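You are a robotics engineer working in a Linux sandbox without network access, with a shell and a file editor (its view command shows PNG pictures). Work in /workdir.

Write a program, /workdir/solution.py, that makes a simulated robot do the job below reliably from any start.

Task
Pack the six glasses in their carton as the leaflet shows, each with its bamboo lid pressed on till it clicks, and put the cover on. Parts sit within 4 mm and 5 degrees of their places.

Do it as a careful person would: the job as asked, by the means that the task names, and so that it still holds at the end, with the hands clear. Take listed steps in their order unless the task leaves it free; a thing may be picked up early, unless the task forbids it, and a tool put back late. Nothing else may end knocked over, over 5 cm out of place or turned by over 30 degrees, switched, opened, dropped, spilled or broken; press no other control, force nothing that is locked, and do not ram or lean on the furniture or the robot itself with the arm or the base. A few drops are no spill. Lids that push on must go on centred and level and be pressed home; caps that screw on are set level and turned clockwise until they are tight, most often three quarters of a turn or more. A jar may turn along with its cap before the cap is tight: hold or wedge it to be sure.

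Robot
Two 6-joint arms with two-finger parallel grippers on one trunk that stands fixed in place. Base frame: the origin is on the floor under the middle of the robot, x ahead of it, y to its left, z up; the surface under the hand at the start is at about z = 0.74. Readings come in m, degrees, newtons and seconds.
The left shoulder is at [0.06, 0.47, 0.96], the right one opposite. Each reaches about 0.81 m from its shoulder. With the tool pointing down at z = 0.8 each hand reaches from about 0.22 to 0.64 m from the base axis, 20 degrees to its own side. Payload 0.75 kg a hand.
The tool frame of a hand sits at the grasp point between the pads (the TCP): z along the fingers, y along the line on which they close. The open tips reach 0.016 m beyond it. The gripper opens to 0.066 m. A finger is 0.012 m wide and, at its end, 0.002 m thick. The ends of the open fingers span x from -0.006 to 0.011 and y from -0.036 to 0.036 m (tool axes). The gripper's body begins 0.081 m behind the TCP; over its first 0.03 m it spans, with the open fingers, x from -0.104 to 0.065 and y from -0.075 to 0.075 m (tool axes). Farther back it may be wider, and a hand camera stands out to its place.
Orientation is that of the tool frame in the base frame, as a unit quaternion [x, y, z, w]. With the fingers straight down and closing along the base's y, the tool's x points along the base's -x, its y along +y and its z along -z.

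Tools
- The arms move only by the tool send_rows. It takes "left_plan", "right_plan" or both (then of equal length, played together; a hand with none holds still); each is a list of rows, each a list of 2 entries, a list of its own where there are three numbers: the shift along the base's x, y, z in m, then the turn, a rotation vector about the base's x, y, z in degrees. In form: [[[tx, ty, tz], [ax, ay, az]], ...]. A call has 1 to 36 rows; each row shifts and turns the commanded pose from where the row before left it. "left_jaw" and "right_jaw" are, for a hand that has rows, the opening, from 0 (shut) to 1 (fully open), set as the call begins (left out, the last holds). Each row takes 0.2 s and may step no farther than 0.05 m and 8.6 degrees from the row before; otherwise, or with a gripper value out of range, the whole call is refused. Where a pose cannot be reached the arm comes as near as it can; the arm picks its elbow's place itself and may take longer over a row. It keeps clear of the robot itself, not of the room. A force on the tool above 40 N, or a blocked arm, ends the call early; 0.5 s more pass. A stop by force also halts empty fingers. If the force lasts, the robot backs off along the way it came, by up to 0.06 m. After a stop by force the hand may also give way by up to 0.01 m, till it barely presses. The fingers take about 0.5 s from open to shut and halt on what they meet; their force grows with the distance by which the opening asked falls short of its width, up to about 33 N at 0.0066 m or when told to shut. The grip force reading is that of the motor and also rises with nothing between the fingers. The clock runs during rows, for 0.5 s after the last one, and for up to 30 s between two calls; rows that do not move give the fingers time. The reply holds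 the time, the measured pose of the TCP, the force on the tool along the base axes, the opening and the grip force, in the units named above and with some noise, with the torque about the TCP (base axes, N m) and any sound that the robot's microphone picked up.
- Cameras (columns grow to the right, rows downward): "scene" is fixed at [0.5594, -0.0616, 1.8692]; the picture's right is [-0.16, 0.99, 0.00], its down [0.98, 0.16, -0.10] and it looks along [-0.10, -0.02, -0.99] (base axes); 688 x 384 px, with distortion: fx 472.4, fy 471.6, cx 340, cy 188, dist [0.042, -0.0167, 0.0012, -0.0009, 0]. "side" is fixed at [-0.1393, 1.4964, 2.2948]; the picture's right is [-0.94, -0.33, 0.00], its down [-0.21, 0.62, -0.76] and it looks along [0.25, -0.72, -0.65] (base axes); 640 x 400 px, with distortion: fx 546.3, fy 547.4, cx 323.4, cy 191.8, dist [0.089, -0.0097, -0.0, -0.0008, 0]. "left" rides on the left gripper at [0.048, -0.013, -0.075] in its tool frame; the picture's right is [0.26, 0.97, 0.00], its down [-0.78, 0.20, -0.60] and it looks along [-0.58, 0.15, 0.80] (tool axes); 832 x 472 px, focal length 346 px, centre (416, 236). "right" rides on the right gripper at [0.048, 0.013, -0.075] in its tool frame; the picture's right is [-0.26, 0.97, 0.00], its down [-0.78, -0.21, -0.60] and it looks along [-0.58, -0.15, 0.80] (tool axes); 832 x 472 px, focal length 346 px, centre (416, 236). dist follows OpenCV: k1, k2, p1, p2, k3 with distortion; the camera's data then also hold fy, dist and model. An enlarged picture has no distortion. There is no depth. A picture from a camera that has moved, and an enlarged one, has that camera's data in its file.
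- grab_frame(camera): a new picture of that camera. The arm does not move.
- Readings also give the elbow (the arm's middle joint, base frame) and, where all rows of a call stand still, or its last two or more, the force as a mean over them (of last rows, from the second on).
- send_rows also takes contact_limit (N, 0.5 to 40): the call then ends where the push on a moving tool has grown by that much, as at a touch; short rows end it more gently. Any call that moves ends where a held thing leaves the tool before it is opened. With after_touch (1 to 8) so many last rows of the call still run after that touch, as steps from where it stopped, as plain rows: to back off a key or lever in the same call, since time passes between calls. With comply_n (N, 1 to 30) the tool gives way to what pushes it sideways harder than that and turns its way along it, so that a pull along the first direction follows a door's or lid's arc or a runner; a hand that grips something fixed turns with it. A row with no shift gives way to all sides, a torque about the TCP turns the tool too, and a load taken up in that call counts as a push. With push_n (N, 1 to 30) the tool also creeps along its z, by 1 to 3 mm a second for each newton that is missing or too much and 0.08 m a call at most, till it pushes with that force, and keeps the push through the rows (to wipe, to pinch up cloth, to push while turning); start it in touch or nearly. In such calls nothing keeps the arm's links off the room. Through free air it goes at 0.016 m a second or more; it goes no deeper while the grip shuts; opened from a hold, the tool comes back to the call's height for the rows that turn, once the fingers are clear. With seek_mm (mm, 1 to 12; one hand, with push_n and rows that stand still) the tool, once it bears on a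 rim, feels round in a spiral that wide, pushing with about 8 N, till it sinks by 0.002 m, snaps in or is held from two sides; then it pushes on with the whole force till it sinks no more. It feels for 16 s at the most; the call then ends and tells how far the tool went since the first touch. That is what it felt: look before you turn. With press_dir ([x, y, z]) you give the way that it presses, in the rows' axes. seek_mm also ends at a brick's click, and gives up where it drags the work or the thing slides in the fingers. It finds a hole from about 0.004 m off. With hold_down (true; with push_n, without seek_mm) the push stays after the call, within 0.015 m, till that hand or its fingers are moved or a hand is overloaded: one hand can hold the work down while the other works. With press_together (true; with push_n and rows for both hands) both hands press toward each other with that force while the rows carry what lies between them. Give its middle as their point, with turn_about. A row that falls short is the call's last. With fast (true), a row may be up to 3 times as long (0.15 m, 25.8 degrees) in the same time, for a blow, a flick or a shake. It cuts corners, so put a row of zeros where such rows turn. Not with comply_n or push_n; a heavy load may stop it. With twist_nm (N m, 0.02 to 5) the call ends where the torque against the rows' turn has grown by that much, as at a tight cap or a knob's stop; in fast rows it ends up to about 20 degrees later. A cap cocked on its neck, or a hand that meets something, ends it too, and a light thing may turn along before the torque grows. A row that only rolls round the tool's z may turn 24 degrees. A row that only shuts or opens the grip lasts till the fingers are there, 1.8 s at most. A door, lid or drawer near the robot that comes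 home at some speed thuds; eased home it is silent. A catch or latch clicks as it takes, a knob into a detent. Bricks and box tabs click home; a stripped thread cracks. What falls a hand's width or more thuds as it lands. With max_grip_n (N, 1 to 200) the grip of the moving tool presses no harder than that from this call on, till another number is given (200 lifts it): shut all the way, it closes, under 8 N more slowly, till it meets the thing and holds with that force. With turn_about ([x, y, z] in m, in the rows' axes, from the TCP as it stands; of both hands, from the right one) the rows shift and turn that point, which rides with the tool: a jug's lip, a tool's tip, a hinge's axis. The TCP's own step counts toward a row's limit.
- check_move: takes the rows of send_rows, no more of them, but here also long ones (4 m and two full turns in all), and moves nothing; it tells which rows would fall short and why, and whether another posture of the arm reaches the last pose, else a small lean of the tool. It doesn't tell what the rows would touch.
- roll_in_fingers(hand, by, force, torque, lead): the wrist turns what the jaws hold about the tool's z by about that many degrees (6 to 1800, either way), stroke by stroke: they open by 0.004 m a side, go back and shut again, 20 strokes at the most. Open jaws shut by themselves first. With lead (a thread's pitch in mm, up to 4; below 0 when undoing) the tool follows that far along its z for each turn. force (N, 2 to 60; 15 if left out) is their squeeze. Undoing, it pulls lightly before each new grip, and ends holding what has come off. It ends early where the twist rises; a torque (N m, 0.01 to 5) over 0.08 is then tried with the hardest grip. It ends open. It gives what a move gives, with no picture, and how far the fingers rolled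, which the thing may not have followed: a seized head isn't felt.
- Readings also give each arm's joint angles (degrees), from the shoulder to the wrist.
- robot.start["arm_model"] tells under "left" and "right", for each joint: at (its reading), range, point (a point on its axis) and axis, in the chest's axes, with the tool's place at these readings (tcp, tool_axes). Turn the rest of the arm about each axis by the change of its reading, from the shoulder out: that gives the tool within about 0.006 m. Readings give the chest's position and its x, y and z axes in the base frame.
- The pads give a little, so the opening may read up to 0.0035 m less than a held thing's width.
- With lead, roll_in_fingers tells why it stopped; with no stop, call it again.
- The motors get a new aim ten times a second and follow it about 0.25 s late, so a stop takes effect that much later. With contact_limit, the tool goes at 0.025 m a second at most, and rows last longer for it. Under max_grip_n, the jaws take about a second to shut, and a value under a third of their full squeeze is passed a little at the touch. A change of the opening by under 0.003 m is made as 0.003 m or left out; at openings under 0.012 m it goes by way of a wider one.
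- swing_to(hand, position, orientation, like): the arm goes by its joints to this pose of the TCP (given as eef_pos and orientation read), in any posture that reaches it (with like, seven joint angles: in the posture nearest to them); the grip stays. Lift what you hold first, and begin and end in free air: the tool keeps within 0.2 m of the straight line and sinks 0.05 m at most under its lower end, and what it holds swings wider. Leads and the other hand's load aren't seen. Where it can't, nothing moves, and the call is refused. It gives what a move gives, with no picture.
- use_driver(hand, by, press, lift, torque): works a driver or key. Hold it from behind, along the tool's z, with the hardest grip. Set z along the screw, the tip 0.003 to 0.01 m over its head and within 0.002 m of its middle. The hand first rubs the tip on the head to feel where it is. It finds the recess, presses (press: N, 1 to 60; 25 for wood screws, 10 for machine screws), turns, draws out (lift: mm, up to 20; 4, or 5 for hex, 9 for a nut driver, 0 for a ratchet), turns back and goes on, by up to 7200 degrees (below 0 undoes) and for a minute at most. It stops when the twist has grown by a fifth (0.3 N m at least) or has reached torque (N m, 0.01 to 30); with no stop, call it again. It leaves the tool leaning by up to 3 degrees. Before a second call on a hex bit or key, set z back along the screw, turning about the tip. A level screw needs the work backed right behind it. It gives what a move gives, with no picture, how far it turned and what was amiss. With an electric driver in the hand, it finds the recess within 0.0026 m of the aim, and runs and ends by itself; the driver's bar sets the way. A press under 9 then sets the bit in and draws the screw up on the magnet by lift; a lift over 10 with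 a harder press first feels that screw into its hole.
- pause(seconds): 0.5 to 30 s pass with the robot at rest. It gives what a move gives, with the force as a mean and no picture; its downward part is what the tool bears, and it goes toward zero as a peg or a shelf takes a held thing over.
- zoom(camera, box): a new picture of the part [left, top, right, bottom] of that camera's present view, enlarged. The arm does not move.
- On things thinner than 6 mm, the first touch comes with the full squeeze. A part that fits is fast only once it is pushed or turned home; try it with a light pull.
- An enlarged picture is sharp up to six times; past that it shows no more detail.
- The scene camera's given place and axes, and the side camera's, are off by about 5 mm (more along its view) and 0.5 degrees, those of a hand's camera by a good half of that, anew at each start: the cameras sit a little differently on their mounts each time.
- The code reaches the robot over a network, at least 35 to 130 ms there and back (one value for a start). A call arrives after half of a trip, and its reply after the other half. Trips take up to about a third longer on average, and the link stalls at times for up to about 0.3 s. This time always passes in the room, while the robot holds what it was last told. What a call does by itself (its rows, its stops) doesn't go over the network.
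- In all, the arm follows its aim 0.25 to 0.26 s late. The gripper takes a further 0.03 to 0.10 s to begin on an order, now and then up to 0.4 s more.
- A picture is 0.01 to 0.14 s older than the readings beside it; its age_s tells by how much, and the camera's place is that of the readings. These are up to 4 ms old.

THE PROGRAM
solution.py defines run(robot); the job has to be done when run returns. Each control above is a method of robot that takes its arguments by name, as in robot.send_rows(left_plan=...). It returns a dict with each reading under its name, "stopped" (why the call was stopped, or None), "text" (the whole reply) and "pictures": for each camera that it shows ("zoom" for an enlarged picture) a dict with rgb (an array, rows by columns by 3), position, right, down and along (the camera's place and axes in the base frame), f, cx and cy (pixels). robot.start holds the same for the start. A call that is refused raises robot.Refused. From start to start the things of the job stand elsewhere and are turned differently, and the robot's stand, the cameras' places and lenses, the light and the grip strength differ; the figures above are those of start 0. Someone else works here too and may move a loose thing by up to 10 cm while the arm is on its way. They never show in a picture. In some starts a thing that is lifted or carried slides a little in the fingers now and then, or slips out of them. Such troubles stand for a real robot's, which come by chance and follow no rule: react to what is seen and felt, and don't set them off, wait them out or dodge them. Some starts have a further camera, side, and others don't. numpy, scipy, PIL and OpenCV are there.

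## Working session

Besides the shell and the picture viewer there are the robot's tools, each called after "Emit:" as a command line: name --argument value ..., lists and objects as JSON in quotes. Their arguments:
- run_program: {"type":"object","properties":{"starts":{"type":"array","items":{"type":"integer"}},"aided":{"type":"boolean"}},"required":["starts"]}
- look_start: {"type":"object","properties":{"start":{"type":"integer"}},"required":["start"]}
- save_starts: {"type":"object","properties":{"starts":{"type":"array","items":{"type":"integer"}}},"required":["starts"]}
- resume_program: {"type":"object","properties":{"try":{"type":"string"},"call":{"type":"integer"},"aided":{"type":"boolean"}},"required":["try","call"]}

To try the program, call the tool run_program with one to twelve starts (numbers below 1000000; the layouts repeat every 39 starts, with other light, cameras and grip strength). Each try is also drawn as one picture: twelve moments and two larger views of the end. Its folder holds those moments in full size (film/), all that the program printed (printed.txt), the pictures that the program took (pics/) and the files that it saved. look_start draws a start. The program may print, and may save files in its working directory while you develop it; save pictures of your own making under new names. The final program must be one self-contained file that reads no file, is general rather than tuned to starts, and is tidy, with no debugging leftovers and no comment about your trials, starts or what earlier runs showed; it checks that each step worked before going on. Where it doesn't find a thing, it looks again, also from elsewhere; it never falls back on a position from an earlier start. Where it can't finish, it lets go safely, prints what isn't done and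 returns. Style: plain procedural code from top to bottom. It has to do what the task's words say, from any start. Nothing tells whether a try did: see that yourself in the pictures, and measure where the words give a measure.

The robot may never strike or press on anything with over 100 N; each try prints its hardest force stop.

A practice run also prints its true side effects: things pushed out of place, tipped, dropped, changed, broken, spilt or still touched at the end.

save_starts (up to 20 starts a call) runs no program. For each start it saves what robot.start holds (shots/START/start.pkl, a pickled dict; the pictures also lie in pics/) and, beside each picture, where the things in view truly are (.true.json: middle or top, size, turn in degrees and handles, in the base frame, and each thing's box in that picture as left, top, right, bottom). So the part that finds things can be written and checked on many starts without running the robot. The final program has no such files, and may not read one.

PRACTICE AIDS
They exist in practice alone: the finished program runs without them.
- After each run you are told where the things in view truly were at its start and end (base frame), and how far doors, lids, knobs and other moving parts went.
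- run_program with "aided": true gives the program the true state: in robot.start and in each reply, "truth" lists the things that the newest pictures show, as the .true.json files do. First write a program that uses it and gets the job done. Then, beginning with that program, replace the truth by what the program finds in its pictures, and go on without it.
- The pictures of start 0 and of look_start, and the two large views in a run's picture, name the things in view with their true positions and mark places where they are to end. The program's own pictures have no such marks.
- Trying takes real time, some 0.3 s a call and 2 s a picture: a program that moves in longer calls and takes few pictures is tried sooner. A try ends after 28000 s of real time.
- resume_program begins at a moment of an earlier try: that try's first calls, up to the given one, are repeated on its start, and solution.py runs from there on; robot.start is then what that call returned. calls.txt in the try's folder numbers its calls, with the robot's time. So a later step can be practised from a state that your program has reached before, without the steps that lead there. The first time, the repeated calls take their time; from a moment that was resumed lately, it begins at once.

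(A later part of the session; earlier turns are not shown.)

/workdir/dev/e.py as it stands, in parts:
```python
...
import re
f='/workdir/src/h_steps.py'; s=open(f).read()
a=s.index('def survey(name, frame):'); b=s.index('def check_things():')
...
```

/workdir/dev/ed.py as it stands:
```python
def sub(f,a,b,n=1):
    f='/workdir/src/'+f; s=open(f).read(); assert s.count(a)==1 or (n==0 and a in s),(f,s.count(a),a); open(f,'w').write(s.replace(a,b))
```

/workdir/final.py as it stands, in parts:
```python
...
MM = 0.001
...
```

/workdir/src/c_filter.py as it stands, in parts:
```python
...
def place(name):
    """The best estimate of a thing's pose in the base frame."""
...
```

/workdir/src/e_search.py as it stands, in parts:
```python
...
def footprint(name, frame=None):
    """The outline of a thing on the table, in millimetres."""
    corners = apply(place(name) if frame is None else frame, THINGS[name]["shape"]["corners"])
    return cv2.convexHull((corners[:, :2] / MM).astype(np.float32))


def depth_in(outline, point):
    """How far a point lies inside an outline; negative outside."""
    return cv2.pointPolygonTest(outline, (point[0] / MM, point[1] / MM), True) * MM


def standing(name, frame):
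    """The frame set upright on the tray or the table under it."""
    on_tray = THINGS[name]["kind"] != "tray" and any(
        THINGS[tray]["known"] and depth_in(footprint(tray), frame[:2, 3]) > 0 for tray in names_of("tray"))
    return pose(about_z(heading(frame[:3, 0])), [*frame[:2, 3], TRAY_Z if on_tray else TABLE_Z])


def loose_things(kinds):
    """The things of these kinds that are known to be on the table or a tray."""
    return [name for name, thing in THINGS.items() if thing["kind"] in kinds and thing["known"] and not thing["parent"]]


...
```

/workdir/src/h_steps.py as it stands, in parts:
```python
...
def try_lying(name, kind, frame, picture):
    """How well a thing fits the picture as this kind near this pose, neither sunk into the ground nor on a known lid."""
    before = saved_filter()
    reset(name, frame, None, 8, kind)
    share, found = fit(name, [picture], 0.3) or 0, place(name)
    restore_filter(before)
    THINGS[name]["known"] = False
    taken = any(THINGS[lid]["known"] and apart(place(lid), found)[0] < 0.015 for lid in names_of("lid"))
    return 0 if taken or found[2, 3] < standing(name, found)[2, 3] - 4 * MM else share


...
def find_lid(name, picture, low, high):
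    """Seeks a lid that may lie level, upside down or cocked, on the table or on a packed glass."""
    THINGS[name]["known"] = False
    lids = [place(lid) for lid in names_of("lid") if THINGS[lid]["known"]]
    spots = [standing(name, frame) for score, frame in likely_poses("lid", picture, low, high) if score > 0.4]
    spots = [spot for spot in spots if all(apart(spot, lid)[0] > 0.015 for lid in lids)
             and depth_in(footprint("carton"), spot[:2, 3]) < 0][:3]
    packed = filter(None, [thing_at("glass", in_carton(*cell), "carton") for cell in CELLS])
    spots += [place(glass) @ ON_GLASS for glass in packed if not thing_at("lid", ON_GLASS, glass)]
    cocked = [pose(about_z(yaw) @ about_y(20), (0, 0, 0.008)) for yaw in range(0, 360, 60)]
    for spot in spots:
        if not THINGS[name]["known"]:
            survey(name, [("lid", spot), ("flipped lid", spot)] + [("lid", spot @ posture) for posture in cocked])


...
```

```bash
cd /workdir; grep -n "survey\|found\|DROPPED\|MISHAP\|=====\|placed\|UNFIN\|check" runs/050_start133/trace.txt | cut -c1-220
```

```text
1: 698   870 ===== lid1
2: 704   870 check can:83 cor:100 li1:84 li2:100 li3:98 li4:- li6:100 
10: 724   908 DROPPED 7 0
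11: 724   908 MISHAP in carry test 0.0658
12: 724   908 MISHAP test
14: 744   935 survey lid 2 [ 0.79 -0.11  0.76] [0. 0. 0. 0. 0. 0. 0. 0.]
15: 751   954 survey lid 2 [0.7  0.01 0.76] [0.12 0.08 0.16 0.15 0.13 0.28 0.18 0.24]
16: 758   974 survey lid 2 [0.7  0.03 0.76] [0.11 0.05 0.15 0.13 0.17 0.   0.05 0.12]
17: 765   997 survey lid 2 [ 0.35 -0.04  0.87] [0.43 0.19 0.78 0.36 0.47 0.49 0.52 0.58]
18: 765   997 found lid [346.53 -37.82 854.56] 16.396798376661238
35: 798  1048 placed lid 2 off 0.3 height 1.5 lean 1.4
38: 803  1058 ===== lid2
39: 809  1058 check can:88 cor:100 li1:98 li3:98 li4:99 li6:99 
47: 831  1101 DROPPED 0 -14
48: 831  1101 MISHAP in carry test 0.066
49: 831  1101 MISHAP test
51: 851  1128 survey lid 1 [ 0.79 -0.11  0.76] [0. 0. 0. 0. 0. 0. 0. 0.]
52: 858  1147 survey lid 1 [0.7  0.01 0.76] [0.07 0.1  0.24 0.14 0.18 0.22 0.2  0.17]
53: 865  1167 survey lid 1 [0.7  0.03 0.76] [0.09 0.03 0.12 0.16 0.13 0.   0.04 0.1 ]
54: 872  1190 survey lid 1 [0.35 0.03 0.87] [0.48 0.18 0.27 0.33 0.39 0.44 0.39 0.56]
55: 872  1190 found lid [353.28  27.17 855.17] 20.135282492960275
76: 905  1244 placed lid 1 off 0.1 height 2.1 lean 1.6
79: 910  1255 ===== lid3
80: 916  1255 check can:91 cor:100 li3:97 li4:91 li6:99 
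88: 937  1294 DROPPED 24 -24
89: 937  1294 MISHAP in carry test 0.066
90: 937  1294 MISHAP test
92: 957  1321 survey lid 3 [ 0.79 -0.11  0.76] [0. 0. 0. 0. 0. 0. 0. 0.]
93: 964  1340 survey lid 3 [0.7  0.01 0.76] [0.11 0.06 0.23 0.18 0.15 0.26 0.19 0.23]
94: 971  1360 survey lid 3 [0.7  0.03 0.76] [0.   0.02 0.12 0.18 0.15 0.05 0.03 0.07]
95: 978  1383 survey lid 3 [0.42 0.03 0.87] [0.   0.3  0.21 0.3  0.32 0.28 0.39 0.09]
96: 985  1404 survey lid 3 [ 0.29 -0.04  0.87] [0.23 0.32 0.51 0.25 0.31 0.49 0.49 0.49]
97: 992  1426 survey lid 3 [0.29 0.03 0.87] [0.54 0.38 0.52 0.45 0.45 0.32 0.38 0.33]
106:1017  1504 MISHAP cannot find: lid 3
108:1035  1519 survey lid 3 [ 0.79 -0.11  0.76] [0. 0. 0. 0. 0. 0. 0. 0.]
109:1042  1538 survey lid 3 [0.69 0.01 0.76] [0.07 0.08 0.19 0.14 0.18 0.19 0.17 0.26]
110:1049  1558 survey lid 3 [0.7  0.03 0.76] [0.04 0.06 0.15 0.2  0.13 0.   0.05 0.14]
111:1056  1580 survey lid 3 [0.42 0.03 0.87] [0.64 0.31 0.35 0.27 0.48 0.28 0.28 0.48]
112:1056  1580 found lid [423.44  19.13 823.96] 4.587029179497417
115:1060  1595 MISHAP the lid 3 is not where it was
117:1079  1617 survey lid 3 [ 0.79 -0.11  0.76] [0. 0. 0. 0. 0. 0. 0. 0.]
118:1086  1636 survey lid 3 [0.7  0.01 0.76] [0.06 0.09 0.12 0.15 0.19 0.19 0.2  0.18]
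119:1093  1656 survey lid 3 [0.7  0.03 0.76] [0.06 0.03 0.21 0.12 0.16 0.   0.04 0.05]
120:1100  1678 survey lid 3 [0.42 0.03 0.87] [0.62 0.32 0.51 0.33 0.47 0.32 0.46 0.42]
121:1100  1678 found lid [422.85  19.22 828.2 ] 2.8715326522852584
124:1104  1693 MISHAP the lid 3 is not where it was
126:1123  1715 survey lid 3 [ 0.79 -0.11  0.76] [0. 0. 0. 0. 0. 0. 0. 0.]
127:1130  1734 survey lid 3 [0.7  0.01 0.76] [0.14 0.12 0.1  0.1  0.15 0.   0.16 0.15]
128:1137  1754 survey lid 3 [0.7  0.03 0.76] [0.11 0.05 0.16 0.09 0.17 0.   0.18 0.08]
129:1144  1777 survey lid 3 [0.42 0.03 0.87] [0.67 0.31 0.44 0.39 0.31 0.45 0.47 0.41]
130:1144  1777 found lid [422.53  18.15 830.76] 6.034790710685412
133:1148  1792 MISHAP the lid 3 is not where it was
135:1167  1814 survey lid 3 [ 0.79 -0.11  0.76] [0. 0. 0. 0. 0. 0. 0. 0.]
136:1174  1833 survey lid 3 [0.7  0.01 0.76] [0.11 0.11 0.13 0.13 0.16 0.05 0.17 0.22]
137:1181  1852 survey lid 3 [0.7  0.03 0.76] [0.13 0.11 0.18 0.02 0.13 0.05 0.17 0.06]
138:1188  1875 survey lid 3 [0.42 0.03 0.87] [0.68 0.26 0.46 0.5  0.38 0.35 0.42 0.4 ]
139:1188  1875 found lid [423.52  18.68 832.1 ] 2.775398853512124
142:1192  1890 MISHAP the lid 3 is not where it was
143:1192  1890 UNFINISHED the lid 3 is not where it was
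```

View /workdir/runs/050_start133/film.png

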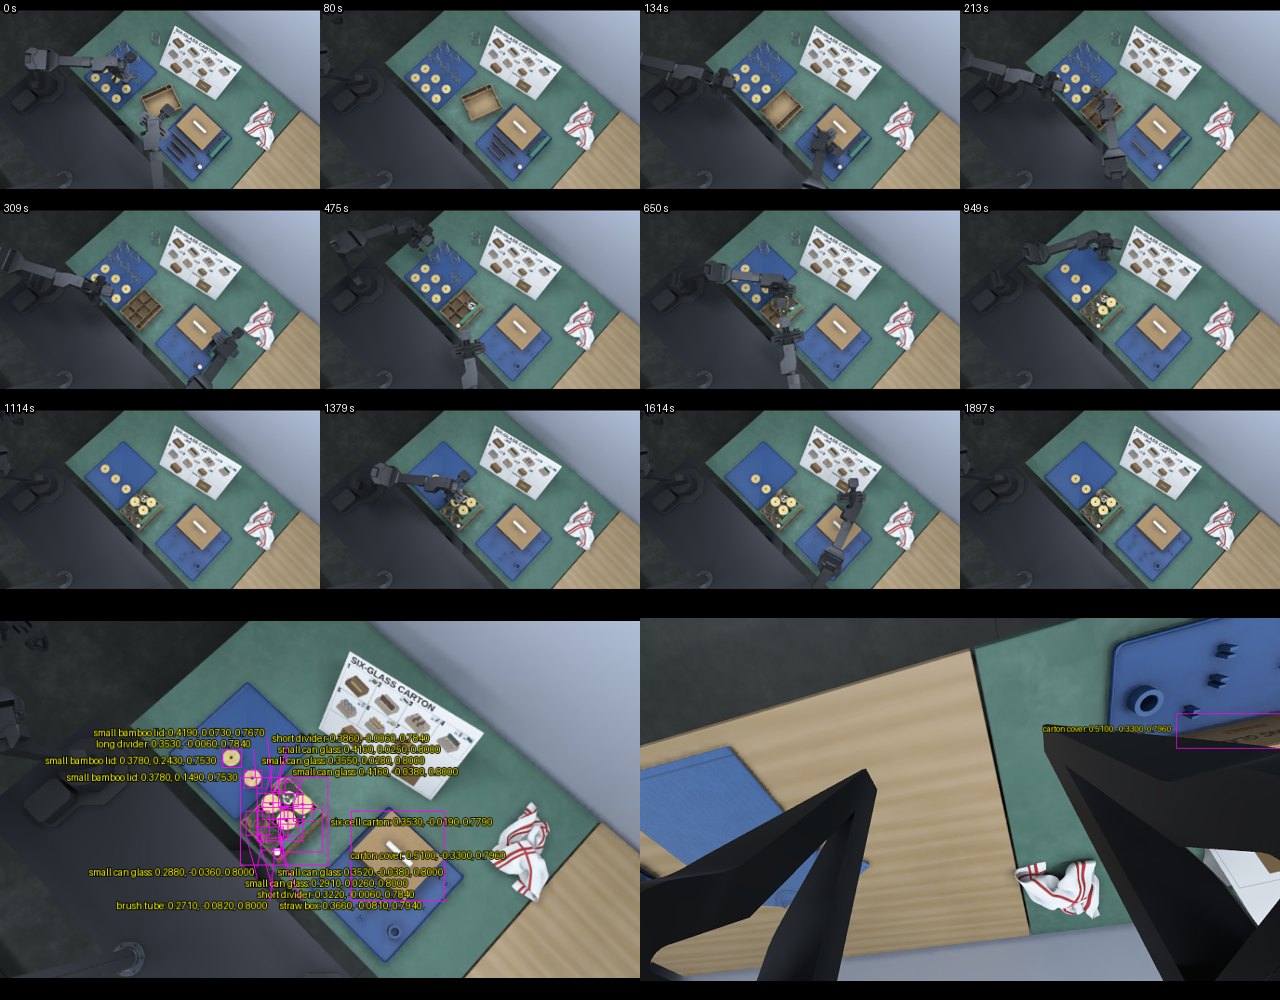

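```bash
cd /workdir; cat src/e_search.py | sed -n 1,228p
```

```text
# ---------------------------------------------------------------- taking pictures and searching them

def zoomed(camera, box):
    picture = call("zoom", camera=camera, box=[int(round(b)) for b in box])["pictures"]["zoom"]
    return dict(picture, camera=camera + " camera")


def grabbed(hand):
    picture = dict(call("grab_frame", camera=hand)["pictures"][hand], camera=hand + " camera")
    note("picture", picture)  # DEV
    return picture


def wide_picture(camera, low, high):
    """A sharp picture of the table between the corners low and high, pieced together from enlargements."""
    lens, frame = STATE["lens"][camera], place(camera + " camera")
    size = np.array(lens["rgb"].shape[1::-1])
    corners = np.array([(x, y, z) for x in (low[0], high[0]) for y in (low[1], high[1]) for z in (TABLE_Z, 0.86)])
    outline = cv2.convexHull(project(lens, frame, corners).astype(np.float32))[:, 0]
    first, last = np.clip(outline.min(0), 0, size), np.clip(outline.max(0), 0, size)
    scale = np.clip(np.linalg.norm(corners.mean(0) - frame[:3, 3]) / lens["f"] / (0.9 * MM), 1.5, 6)
    piece = size / scale
    last = np.minimum(np.maximum(last, first + piece), size)
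    first = np.minimum(first, last - piece)
    result = dict(camera=camera + " camera", f=scale * lens["f"],
                  cx=scale * (lens["cx"] - first[0]), cy=scale * (lens["cy"] - first[1]))
    canvas = np.zeros((*(scale * (last - first))[::-1].astype(int), 3), np.uint8)
    lefts, tops = (np.linspace(a, b - p, int(np.ceil((b - a - p) / (0.92 * p) - 1e-6)) + 1)
                   for a, b, p in zip(first, last, piece))
    for corner in [np.array([left, top]) for top in tops for left in lefts]:
        box = (corner + piece * np.array([(0, 0), (1, 0), (1, 1), (0, 1)])).astype(np.float32)
        if cv2.intersectConvexConvex(outline, box)[0] > 0:
            part = zoomed(camera, [*corner, *(corner + piece)])
            k = result["f"] / part["f"]
            warp = np.array([[k, 0, result["cx"] - 0.5 - k * (part["cx"] - 0.5)],
                             [0, k, result["cy"] - 0.5 - k * (part["cy"] - 0.5)]])
            layer = cv2.warpAffine(part["rgb"], warp, canvas.shape[1::-1], np.zeros_like(canvas), cv2.INTER_CUBIC,
                                   cv2.BORDER_TRANSPARENT)
            new = layer.any(2)
            shared = new & canvas.any(2)
            exposure = (canvas[shared].sum(0) + 1000) / (layer[shared].sum(0) + 1000)
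            canvas[new] = np.clip(exposure * layer[new], 1, 255)
    result["rgb"] = canvas
    note("picture", result)  # DEV
    return result


def top_outline(kind):
    """Points on a kind's outline at the height of its top face, and the way in which its tint falls off there."""
    edges = KINDS[kind]["shape"]["edges"]
    if kind == "fallen glass":      # from above it is an oblong, at the height of its axis
        edges = block((-55, 55), (-27, 27), (0, KINDS[kind]["top"]), None)["samples"]
    edges = edges[(np.abs(edges[:, 2] - KINDS[kind]["top"] * MM) < 1e-4) & (np.abs(edges[:, 5]) < 0.01)]
    points, outward = edges[:, :2], edges[:, 6:8] + edges[:, 9:11]
    outward = outward / np.linalg.norm(outward, axis=1, keepdims=True)
    if kind == "glass":
        return np.vstack([points + 1.2 * MM * outward, points - 1.2 * MM * outward]), np.vstack([-outward, outward])
    return points, outward


def from_above(picture, first, size, height):
    """The log colours on a level plane from the corner first on, a pixel to the millimetre; zero out of view."""
    xs, ys = np.meshgrid(first[0] + MM * np.arange(size[0]), first[1] + MM * np.arange(size[1]))
    plane = np.c_[xs.ravel(), ys.ravel(), np.full(xs.size, height)]
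    pixels = project(picture, place(picture["camera"]), plane).reshape(*xs.shape, 2)
    return sample(picture, pixels) * ((pixels >= 0) & (pixels < picture["rgb"].shape[1::-1])).all(2, keepdims=True)


def colour_slopes(picture, first, size, height):
    """How each log colour changes along x and y on that plane."""
    colours = cv2.GaussianBlur(from_above(picture, first, size, height), (0, 0), 0.7)
    return np.stack(np.gradient(colours, axis=(1, 0)), -1)


def unsigned(vectors):
    """Plane vectors with their angles doubled, so that opposite ones are alike."""
    x, y = vectors[..., 0], vectors[..., 1]
    return np.stack([x * x - y * y, 2 * x * y], -1)


def edge_map(kind, picture, first, size):
    """The directions of the edges at the height of a kind's top face.

    A fallen glass is faint and may be lighter or darker than the ground, so for it only those edges count
    that the first picture of the table does not have, and without their sign.
    """
    height = (TABLE_Z if kind == "carton" else TRAY_Z) + KINDS[kind]["top"] * MM
    slopes = colour_slopes(picture, first, size, height)
    if kind == "fallen glass":
        change = slopes - colour_slopes(STATE["first picture"], first, size, height)
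        strength, news = ((part ** 2).sum((2, 3))[..., None] for part in (slopes, change))
        return unsigned(slopes).sum(2) / (strength + 0.025 ** 2) * np.minimum(news / (strength + 1e-9), 1)
    slope = np.einsum("ijkl,k->ijl", slopes, np.float32(KINDS[kind]["tint"]))
    return slope / (np.linalg.norm(slope, axis=2, keepdims=True) + 0.03)


def likely_poses(kind, picture, low, high):
    """The poses between the corners low and high where the top outline matches best, with their scores."""
    points, outward = top_outline(kind)
    margin = int(np.linalg.norm(points, axis=1).max() / MM) + 4
    coarse = 2 if KINDS[kind]["period"] else 1
    first = np.array(low) - margin * MM
    size = (np.subtract(high, low) / MM + 2 * margin).astype(int) // coarse * coarse
    edges = cv2.resize(edge_map(kind, picture, first, size), tuple(size // coarse), interpolation=cv2.INTER_AREA)
    half = margin // coarse
    best, best_angle = -1, 0
    for angle in np.arange(0, max(KINDS[kind]["period"], 1), 2.0):
        spin = about_z(angle)[:2, :2].T
        columns, rows = np.round(points @ spin / (coarse * MM) + half).astype(int).T
        template = np.zeros((2 * half + 1, 2 * half + 1, 2), np.float32)
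        ways = unsigned(outward @ spin) if kind == "fallen glass" else -outward @ spin
        np.add.at(template, (rows, columns), ways / len(points))
        score = cv2.matchTemplate(edges, template, cv2.TM_CCORR)
        best_angle, best = np.where(score > best, angle, best_angle), np.maximum(score, best)
    peaks = np.argwhere((best == cv2.dilate(best, np.ones((11, 11)))) & (best > 0.3))
    peaks = peaks[np.argsort(-best[tuple(peaks.T)])[:150]]
    return [(best[row, column], pose(about_z(best_angle[row, column]),
                                     [*(first + (np.array([column, row]) + half + 0.5) * coarse * MM - MM / 2), 0]))
            for row, column in peaks]


def patches(mask):
    return cv2.findContours(mask, cv2.RETR_EXTERNAL, cv2.CHAIN_APPROX_SIMPLE)[0]


def tray_poses(picture, low, high):
    """Poses of trays that just take in a large blue patch."""
    first = np.array(low) - 0.05
    colours = from_above(picture, first, (np.subtract(high, low) / MM + 100).astype(int), TABLE_Z + 0.012)
    blue = (cv2.GaussianBlur(colours, (0, 0), 1.5) @ np.float32([-0.5, -0.5, 1]) > 0.3).astype(np.uint8)
    blue = cv2.morphologyEx(cv2.morphologyEx(blue, cv2.MORPH_OPEN, np.ones((4, 4))), cv2.MORPH_CLOSE, np.ones((31, 31)))
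    result = []
    for patch in patches(blue):
        middle, sides, angle = cv2.minAreaRect(patch)
        misfit = np.abs(np.sort(sides) - (310, 350)).max()
        if misfit < 40:
            trace("tray patch", np.round(sides))  # DEV
            frame = pose(about_z(angle + 90 * (sides[0] < sides[1])), [*(first + np.array(middle) * MM), 0])
            result.append((1 - misfit / 100, frame))
    return result


def leaflet_poses(picture):
    """Poses of the leaflet with a corner of its foot at a corner of a large white patch."""
    rgb, camera = picture["rgb"], place(picture["camera"])
    table = np.median(rgb[rgb[:, :, 1] > 1.15 * rgb[:, :, 0]], axis=0)
    white = ((rgb[:, :, 0] > 1.4 * table[0]) & (rgb[:, :, 2] > 1.25 * table[2])).astype(np.uint8)
    result = []
    for patch in sorted(patches(white), key=cv2.contourArea)[-2:]:
        rays = rays_through(picture, camera, cv2.approxPolyDP(cv2.convexHull(patch), 5, True)[:, 0])
        corners = camera[:3, 3] + rays * (TABLE_Z - camera[2, 3]) / rays[:, 2:]
        for a, b in zip(np.roll(corners, -1, 0), corners):
            if 0.15 < np.linalg.norm(b - a) < 0.46:
                result += [(0.8, pose(about_z(heading(b - a)), corner) @ pose(position=(x, 0.074, 0)))
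                           for corner, x in ((a, 0.21), (b, -0.21))]
    return result


def footprint(name, frame=None):
    """The outline of a thing on the table, in millimetres."""
    corners = apply(place(name) if frame is None else frame, THINGS[name]["shape"]["corners"])
    return cv2.convexHull((corners[:, :2] / MM).astype(np.float32))


def depth_in(outline, point):
    """How far a point lies inside an outline; negative outside."""
    return cv2.pointPolygonTest(outline, (point[0] / MM, point[1] / MM), True) * MM


def standing(name, frame):
    """The frame set upright on the tray or the table under it."""
    on_tray = THINGS[name]["kind"] != "tray" and any(
        THINGS[tray]["known"] and depth_in(footprint(tray), frame[:2, 3]) > 0 for tray in names_of("tray"))
    return pose(about_z(heading(frame[:3, 0])), [*frame[:2, 3], TRAY_Z if on_tray else TABLE_Z])


def loose_things(kinds):
    """The things of these kinds that are known to be on the table or a tray."""
    return [name for name, thing in THINGS.items() if thing["kind"] in kinds and thing["known"] and not thing["parent"]]


def vacant(name, frame):
    """Whether nothing else stands where a thing would at this pose."""
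    outline = footprint(name, frame)
    rivals = loose_things([kind for kind in KINDS if (kind == "tray") == (THINGS[name]["kind"] == "tray")])
    return all(cv2.intersectConvexConvex(outline, footprint(other))[0] < 0.2 * cv2.contourArea(outline)
               for other in rivals)


def try_at(name, frame, picture):
    """Takes a thing as found if it fits the picture at this pose. Returns how well it does."""
    kind = THINGS[name]["kind"]
    reset(name, standing(name, frame), None, 30)
    least = 0.25 if kind in SCENERY else 0.5
    share = fit(name, [picture], least, near=kind != "leaflet") or 0
    THINGS[name]["known"] = share >= least
    return share


def unknown(kind, posture=None):
    """The things of a kind whose place is not known; from now on they are sought upright or in this posture."""
    names = [name for name in names_of(kind) if not THINGS[name]["known"]]
    for name in names:
        THINGS[name].update(kind=posture or kind, shape=KINDS[posture or kind]["shape"])
    return names


def search(picture, low, high):
    """Looks between the corners low and high for the things whose place is not known."""
    for kind in KINDS:
        missing = unknown(kind)
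        if not missing:
            continue
        candidates = (leaflet_poses(picture) if kind == "leaflet" else tray_poses(picture, low, high) if kind == "tray"
                      else likely_poses(kind, picture, low, high))
        ranked, before = [], saved_filter()
        for score, frame in [candidate for candidate in candidates if vacant(missing[0], candidate[1])][:16]:
            if len(ranked) < len(missing) + 3 or ranked[len(missing) - 1][0] < score + 1:
                ranked.append((score + try_at(missing[0], frame, picture), frame))
                ranked.sort(key=lambda entry: -entry[0])
                THINGS[missing[0]]["known"] = False
                restore_filter(before)
        trace(kind, *["%.2f" % r[0] for r in ranked[:len(missing) + 2]])  # DEV
        enough = 1.1 if kind in (*SCENERY, "glass") else 1.2 if kind == "carton" else 1.4
        for merit, frame in ranked:
            if missing and merit > enough and vacant(missing[0], frame):
                try_at(missing[0], frame, picture)
                missing = unknown(kind)
```

```bash
cd /workdir; cat src/g_plan.py; cat fin.sh; cat mk.sh
```

```text
# ---------------------------------------------------------------- planning

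JOINT_LOW = np.array([-170, -100, 22, -110, 12, -170])
JOINT_HIGH = np.array([170, 68, 170, 110, 122, 170])
LONGEST = 0.602                         # from shoulder to wrist, with the elbow still a little bent
BACK_OFF = 0.07                         # from this far back along the fingers a grip is approached
ALL_ROUND = range(-180, 180, 15)
LENGTHWISE = (0, 180)
FREE_STANDING = ("glass", "fallen glass", "lid", "flipped lid", "cover")


def grips(points, yaws, width, tilts=range(0, 65, 5), rolls=(0,)):
    """Tool poses in a thing's frame, the pads at these points (in mm), each with its slant and the width gripped."""
    return [(pose(turn(np.radians([roll, 0, 0])), np.array(point) * MM) @ tool_pose((0, 0, 0), yaw, tilt)
             @ pose(position=-PAD), np.hypot(tilt, roll), width)
            for point, tilt, yaw, roll in product(points, tilts, yaws, rolls)]


# grips; squeeze in N; heights in mm at which the thing meets a rim on its way down into its place
HANDLING = {
    "carton": dict(grips=grips([(x, 63, 68) for x in (-45, 0, 35)], LENGTHWISE, 30)
                   + grips([(0, -78.75, 48)], LENGTHWISE, 7.5)
                   + grips([(-96.75, 14, 48), (96.75, 14, 48)], (90, 270), 7.5), squeeze=12, rims=()),
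    "long divider": dict(grips=grips([(0, 0, 64)], LENGTHWISE, 3), squeeze=25, rims=(74, 51)),
    "short divider": dict(grips=grips([(-24, 0, 65), (24, 0, 65)], LENGTHWISE, 3), squeeze=25, rims=(80, 26)),
    "straw box": dict(grips=grips([(0, 0, 90)], LENGTHWISE, 20), squeeze=10, rims=(74,)),
    "brush tube": dict(grips=grips([(0, 0, 102)], ALL_ROUND, 21), squeeze=8, rims=(74,)),
    "glass": dict(grips=grips([(0, 0, 93)], ALL_ROUND, 56), squeeze=28, rims=(75, 69, 35)),
    "fallen glass": dict(grips=grips([(5, 0, 28), (25, 0, 28)], LENGTHWISE, 56,
                                     tilts=range(-50, 60, 10), rolls=range(-24, 25, 12)), squeeze=28, rims=()),
    "lid": dict(grips=grips([(0, 0, 12)], ALL_ROUND, 55), squeeze=16, rims=(9,)),
    "flipped lid": dict(grips=grips([(0, 0, 10)], range(0, 360, 45), 55, tilts=range(-45, 60, 5)), squeeze=16, rims=()),
    "cover": dict(grips=grips([(0, 0, 93)], LENGTHWISE, 16), squeeze=25, rims=(70, 23)),
}


def ease(hand, tool):
    """Degrees left to the nearest joint limit or stretched posture; a step that has failed may go a bit farther."""
    joints = joints_for(hand, tool)
    return np.minimum(joints - JOINT_LOW, JOINT_HIGH - joints).min() + 1.2 * STATE["failures"]


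def pulled_in(hand, tool):
    """The pose, drawn a little toward the shoulder where the arm would be too stretched."""
    wrist = tool[:3, 3] - HAND * tool[:3, 2] - shoulder(hand)
    stretch = np.linalg.norm(wrist)
    return pose(tool[:3, :3], tool[:3, 3] - np.clip(stretch - LONGEST, 0, 0.025) * wrist / stretch)


def backed(tool, distance=BACK_OFF):
    return tool @ pose(position=(0, 0, -distance))


def held_by(hand):
    return next((name for name, thing in THINGS.items() if thing["parent"] == hand and thing["kind"] in KINDS), None)


def local_pose(name):
    """The pose of a thing in the hand that holds it or the thing that it sits in."""
    return THINGS[name]["base"] @ offset(THINGS[name]["slot"])


def thing_at(kind, target, parent):
    """The thing of this kind that has been put at or near the target in the frame of parent, or None."""
    return next((name for name in names_of(kind) if THINGS[name]["parent"] == parent
                 and np.linalg.norm((local_pose(name) - target)[:2, 3]) < 0.025), None)


def obstacles(ignore):
    """Bounding boxes and face planes, in the base frame, of all that could be in the way."""
    boxes, planes = [], []
    for frame, body in bodies(ignore):
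        corners, normals = apply(frame, body["corners"]), body["planes"][:, :3] @ frame[:3, :3].T
        boxes.append([corners.min(0), corners.max(0)])
        planes.append(np.c_[normals, body["planes"][:, 3] - normals @ frame[:3, 3]])
    return np.array(boxes), planes


def clearance(points, scene, enough=0.03):
    """How far the points are from the obstacles, up to enough; negative inside one."""
    boxes, planes = scene
    close = ((boxes[:, 0] < points.max(0) + enough) & (boxes[:, 1] > points.min(0) - enough)).all(1)
    for index in np.flatnonzero(close):
        near = points[((points > boxes[index, 0] - enough) & (points < boxes[index, 1] + enough)).all(1)]
        if len(near):
            enough = min(enough, (near @ planes[index][:, :3].T + planes[index][:, 3]).max(1).min())
    return enough


def lowest_way(hand, start, goal, points, scene, rise=0.0, drop=0.0):
    """Poses that go up by rise or more, across, and down to drop above the goal; None if there are none.

    The points ride with the tool and keep clear of the obstacles while it goes across.
    """
    for margin, step in ((0.02, 0.028), (0.008, 0.012)):
        for level in np.arange(min(start[2, 3] + rise, goal[2, 3] + drop), 1.2, 0.015):
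            up, over = (pulled_in(hand, raised(end, gain)) if gain > 0 else end for end, gain in
                        ((start, max(rise, level - start[2, 3])), (goal, max(drop, level - goal[2, 3]))))
            across = arc(hand, up, over, step)
            across[:-1] = [pulled_in(hand, tool) for tool in across[:-1]]
            if (min(ease(hand, tool) for tool in [up] + across) > min(0, ease(hand, start)) - 4
                    and all(clearance(apply(tool, points), scene, margin) >= margin for tool in [up] + across)):
                return (line(start, up, 0.018) * int(up[2, 3] > start[2, 3] + 0.001) + across
                        + line(over, raised(goal, drop), 0.018) * int(over[2, 3] > goal[2, 3] + drop + 0.001))
    return None


def merit(hand, tool, opening, lift, scene):
    """How well a hand reaches a pose and can rise from it by lift, and how much room it has there; good above zero."""
    slack = min(ease(hand, tool), ease(hand, backed(tool)), ease(hand, raised(tool, lift - 0.02)) + 2,
                ease(hand, pulled_in(hand, raised(tool, lift))) + 4) / 20
    if slack <= 0:
        return slack
    space = (clearance(apply(tool, gripper_shape(opening)["points"]), scene, 0.012) - MM) / 0.008
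    return min(slack, space, 1) * (1 + 0.1 * min(slack, 2) + 0.1 * space)


def plan_move(name, targets, parent=None):
    """The best hand, grip and target for carrying a thing to one of the targets, or None.

    The targets are poses in the frame of parent, each with a bonus. After failures, other grips get their turn.
    """
    handling, frame = HANDLING[THINGS[name]["kind"]], place(name)
    drop = max(handling["rims"], default=0) * MM * bool(parent) + 0.025
    base = place(parent) if parent else np.eye(4)
    scene, itself = obstacles({name, *SIDE}), obstacles(set(THINGS) - {name})
    options, leaving = [], {}
    for hand, (grip, tilt, width) in product(SIDE, handling["grips"]):
        wide, narrow = min(width + 16, 66), min(width + 6, 66)
        taking = merit(hand, frame @ grip, wide, 0.04, scene)
        if taking <= 0 or clearance(apply(frame @ grip, gripper_shape(wide)["points"]), itself) < 0.003:
            continue
        whim = 0.2 * STATE["failures"] * STATE["random"].random()
        for target, bonus in targets:
            tool = base @ target @ grip
            key = (hand, narrow, *tool.round(5).flat)
            if key not in leaving:
                leaving[key] = merit(hand, tool, narrow, drop, scene)
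            if leaving[key] > 0:
                score = min(taking, leaving[key]) + 0.2 * (taking + leaving[key]) - (tilt / 55) ** 2 + bonus
                options.append((score + whim, dict(
                    hand=hand, grip=grip, tilt=tilt, width=width * MM, wide=wide * MM, narrow=narrow * MM,
                    parent=parent, target=target, drop=drop, aim=np.zeros(2))))
    for score, plan in sorted(options, key=lambda option: -option[0])[:12]:
        grip = plan["grip"]
        points = np.vstack([gripper_shape(plan["width"] / MM)["points"],
                            apply(inverse(grip), THINGS[name]["shape"]["points"])])
        if lowest_way(plan["hand"], frame @ grip, base @ plan["target"] @ grip, points, scene, 0.035, drop):
            trace("plan", name, plan["hand"], "tilt", plan["tilt"], "score %.2f" % score,  # DEV
                  "yaw %.0f" % (heading((frame @ plan["grip"])[:3, 1]) - 90),  # DEV
                  "to %.0f" % (heading((base @ plan["target"] @ plan["grip"])[:3, 1]) - 90))  # DEV
            return plan
    return None


def alike(kind, target, bonus=0.0):
    """The poses in which a thing of this kind looks as it does at the target."""
    return [(target @ pose(about_z(angle)), bonus) for angle in np.arange(0, 360, KINDS[kind]["period"] or 5)]


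def view_pose(hand, point, yaw, tilt, distance):
    """The tool pose in which the hand's camera sees the point at this distance between the open fingers."""
    seen = THINGS[hand + " camera"]["base"][:3, 3] + distance * np.array([-0.44, 0, 0.9])
    return tool_pose(point, yaw, tilt) @ pose(position=-seen * [1, 0, 1])


def best_view(hand, point, yaw, tilt, distance):
    """The free and reachable view of the point that is most like the one asked for."""
    scene = obstacles({hand})
    changes = [(a, b, c) for a in range(-4, 5) for b in range(-2, 4) for c in range(4)]
    for a, b, c in sorted(changes, key=np.linalg.norm):
        tool = view_pose(hand, point, yaw + 15 * a, tilt + 10 * b, distance + 0.04 * c)
        if ease(hand, tool) > 5 and clearance(apply(tool, gripper_shape(66)["points"]), scene, 0.05) >= 0.05:
            return tool
    raise Mishap("no free place from which to look")


def packing_place():
    """Where both hands reach into the carton: between the trays at their near ends, the pockets to the right."""
    trays = sorted(names_of("tray"), key=lambda tray: place(tray)[1, 3])
    inner = []
    for tray, side in zip(trays, (1, -1)):
        corners = footprint(tray)[:, 0] * MM
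        inner.append(corners[np.argmax(corners @ [-1, side])])
    ahead = np.mean([(heading(place(tray)[:3, 0]) + 45) % 90 - 45 for tray in trays])
    middle = pose(about_z(ahead + 180), [*np.mean(inner, 0), TABLE_Z]) @ pose(position=(-0.095, 0, 0))
    leeway = max(0, np.linalg.norm(inner[0] - inner[1]) / 2 - 0.105)
    return middle @ pose(position=(0, np.clip(middle[1, 3] - 0.01, -leeway, leeway), 0))


def grown(outline, own):
    """An outline, widened to where the middle of a thing with the outline own would be as it touches it."""
    return cv2.convexHull((outline - own[:, 0]).reshape(-1, 2))


def free_spots(name, posture):
    """The best few places within easy reach for a thing in this posture. Between the things there is table for sure."""
    frame, own = place(name), footprint(name, posture)
    corners = cv2.approxPolyDP(own, 3, True)[:, 0] * MM
    trays = [footprint(tray) for tray in names_of("tray")]
    others = [footprint(other) for other in loose_things(("leaflet", *HANDLING)) if other != name]
    area = cv2.convexHull(np.vstack(trays + others + [footprint(name)]))
    keep_off = [(grown(other, own), 0.008) for other in others + STATE["holders"]]
    keep_off.append((grown(footprint("carton", packing_place()), own), 0.03))
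    grounds = [(tray, keep_off) for tray in trays] + [(area, keep_off + [(grown(tray, own), 0) for tray in trays])]
    spots = []
    for spot in np.mgrid[0.2:0.8:0.015, -0.7:0.7:0.015].reshape(2, -1).T:
        space = max(min(*(depth_in(ground, spot + corner) for corner in corners),
                        *(-depth_in(outline, spot) - extra for outline, extra in taken)) for ground, taken in grounds)
        stretch = np.linalg.norm(shoulder("left" if frame[1, 3] > 0 else "right")[:2] - spot)
        way = np.linalg.norm(frame[:2, 3] - spot)
        if space > 0.012 and way > 0.025:
            spots.append((min(space, 0.035) - 0.02 * way - 0.15 * abs(stretch - 0.42), tuple(spot)))
    chosen = []
    for _, spot in sorted(spots, reverse=True):
        if len(chosen) < 10 and all(np.hypot(*np.subtract(spot, other)) > 0.03 for other in chosen):
            chosen.append(spot)
    return [standing(name, pose(position=(*spot, 0))) for spot in chosen]


def in_the_way(name, targets, parent):
    """A loose neighbour without which there would be a grip for a thing, or None."""
    own = footprint(name, pose(place(name)[:3, :3]))
    for other in loose_things(FREE_STANDING):
        if other != name and depth_in(grown(footprint(other), own), place(name)[:2, 3]) > -0.04:
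            THINGS[other]["known"] = False
            plan = plan_move(name, targets, parent)
            THINGS[other]["known"] = True
            if plan:
                return other
    return None
#!/bin/bash
# builds the final file
cd /workdir; python3 - <<'P'
import glob
parts=[''.join(l for l in open(f) if '# DEV' not in l).strip('\n') for f in sorted(glob.glob('src/[a-z]_*.py'))]
open('final.py','w').write('\n\n\n'.join(parts)+'\n')
P
python3 -m py_compile final.py; wc -l final.py; awk 'length>120{print FILENAME":"FNR": "length}' final.py
#!/bin/bash
# mk.sh STOP [run label]
cd /workdir; cat src/[a-z]_*.py dev/devlog.py ${MAIN:-dev/m1.py} > solution.py
echo "STOP='$1'" >> solution.py
if [ -n "$2" ]; then echo "RESUME=('$2','$3')" >> solution.py; grep "===== $3" runs/$2/trace.txt; else echo "RESUME=None" >> solution.py; fi
python3 -m py_compile solution.py
```

```bash
cd /workdir; python3 - <<'EOF'
import sys; sys.path.insert(0,'dev')
from ed import sub
sub('h_steps.py','''             and depth_in(footprint("carton"), spot[:2, 3]) < 0][:3]
''','''             and all(depth_in(footprint(other), spot[:2, 3]) < 0 for other in loose_things(("carton", "leaflet")))][:3]
''')
sub('h_steps.py','''    """How well a thing fits the picture as this kind near this pose, neither sunk into the ground nor on a known lid."""
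''','''    """How well a thing fits the picture as this kind near this pose, neither sunk in nor in a known lid's place."""
''')
sub('h_steps.py','''    return 0 if taken or found[2, 3] < standing(name, found)[2, 3] - 4 * MM else share
''','''    sunk = found[2, 3] < max(standing(name, found)[2, 3] - 4 * MM, frame[2, 3] - 12 * MM)
    return 0 if taken or sunk else share
''')
EOF
./fin.sh; ./mk.sh none; cp -r src src_old9
```

```text
1887 final.py
```

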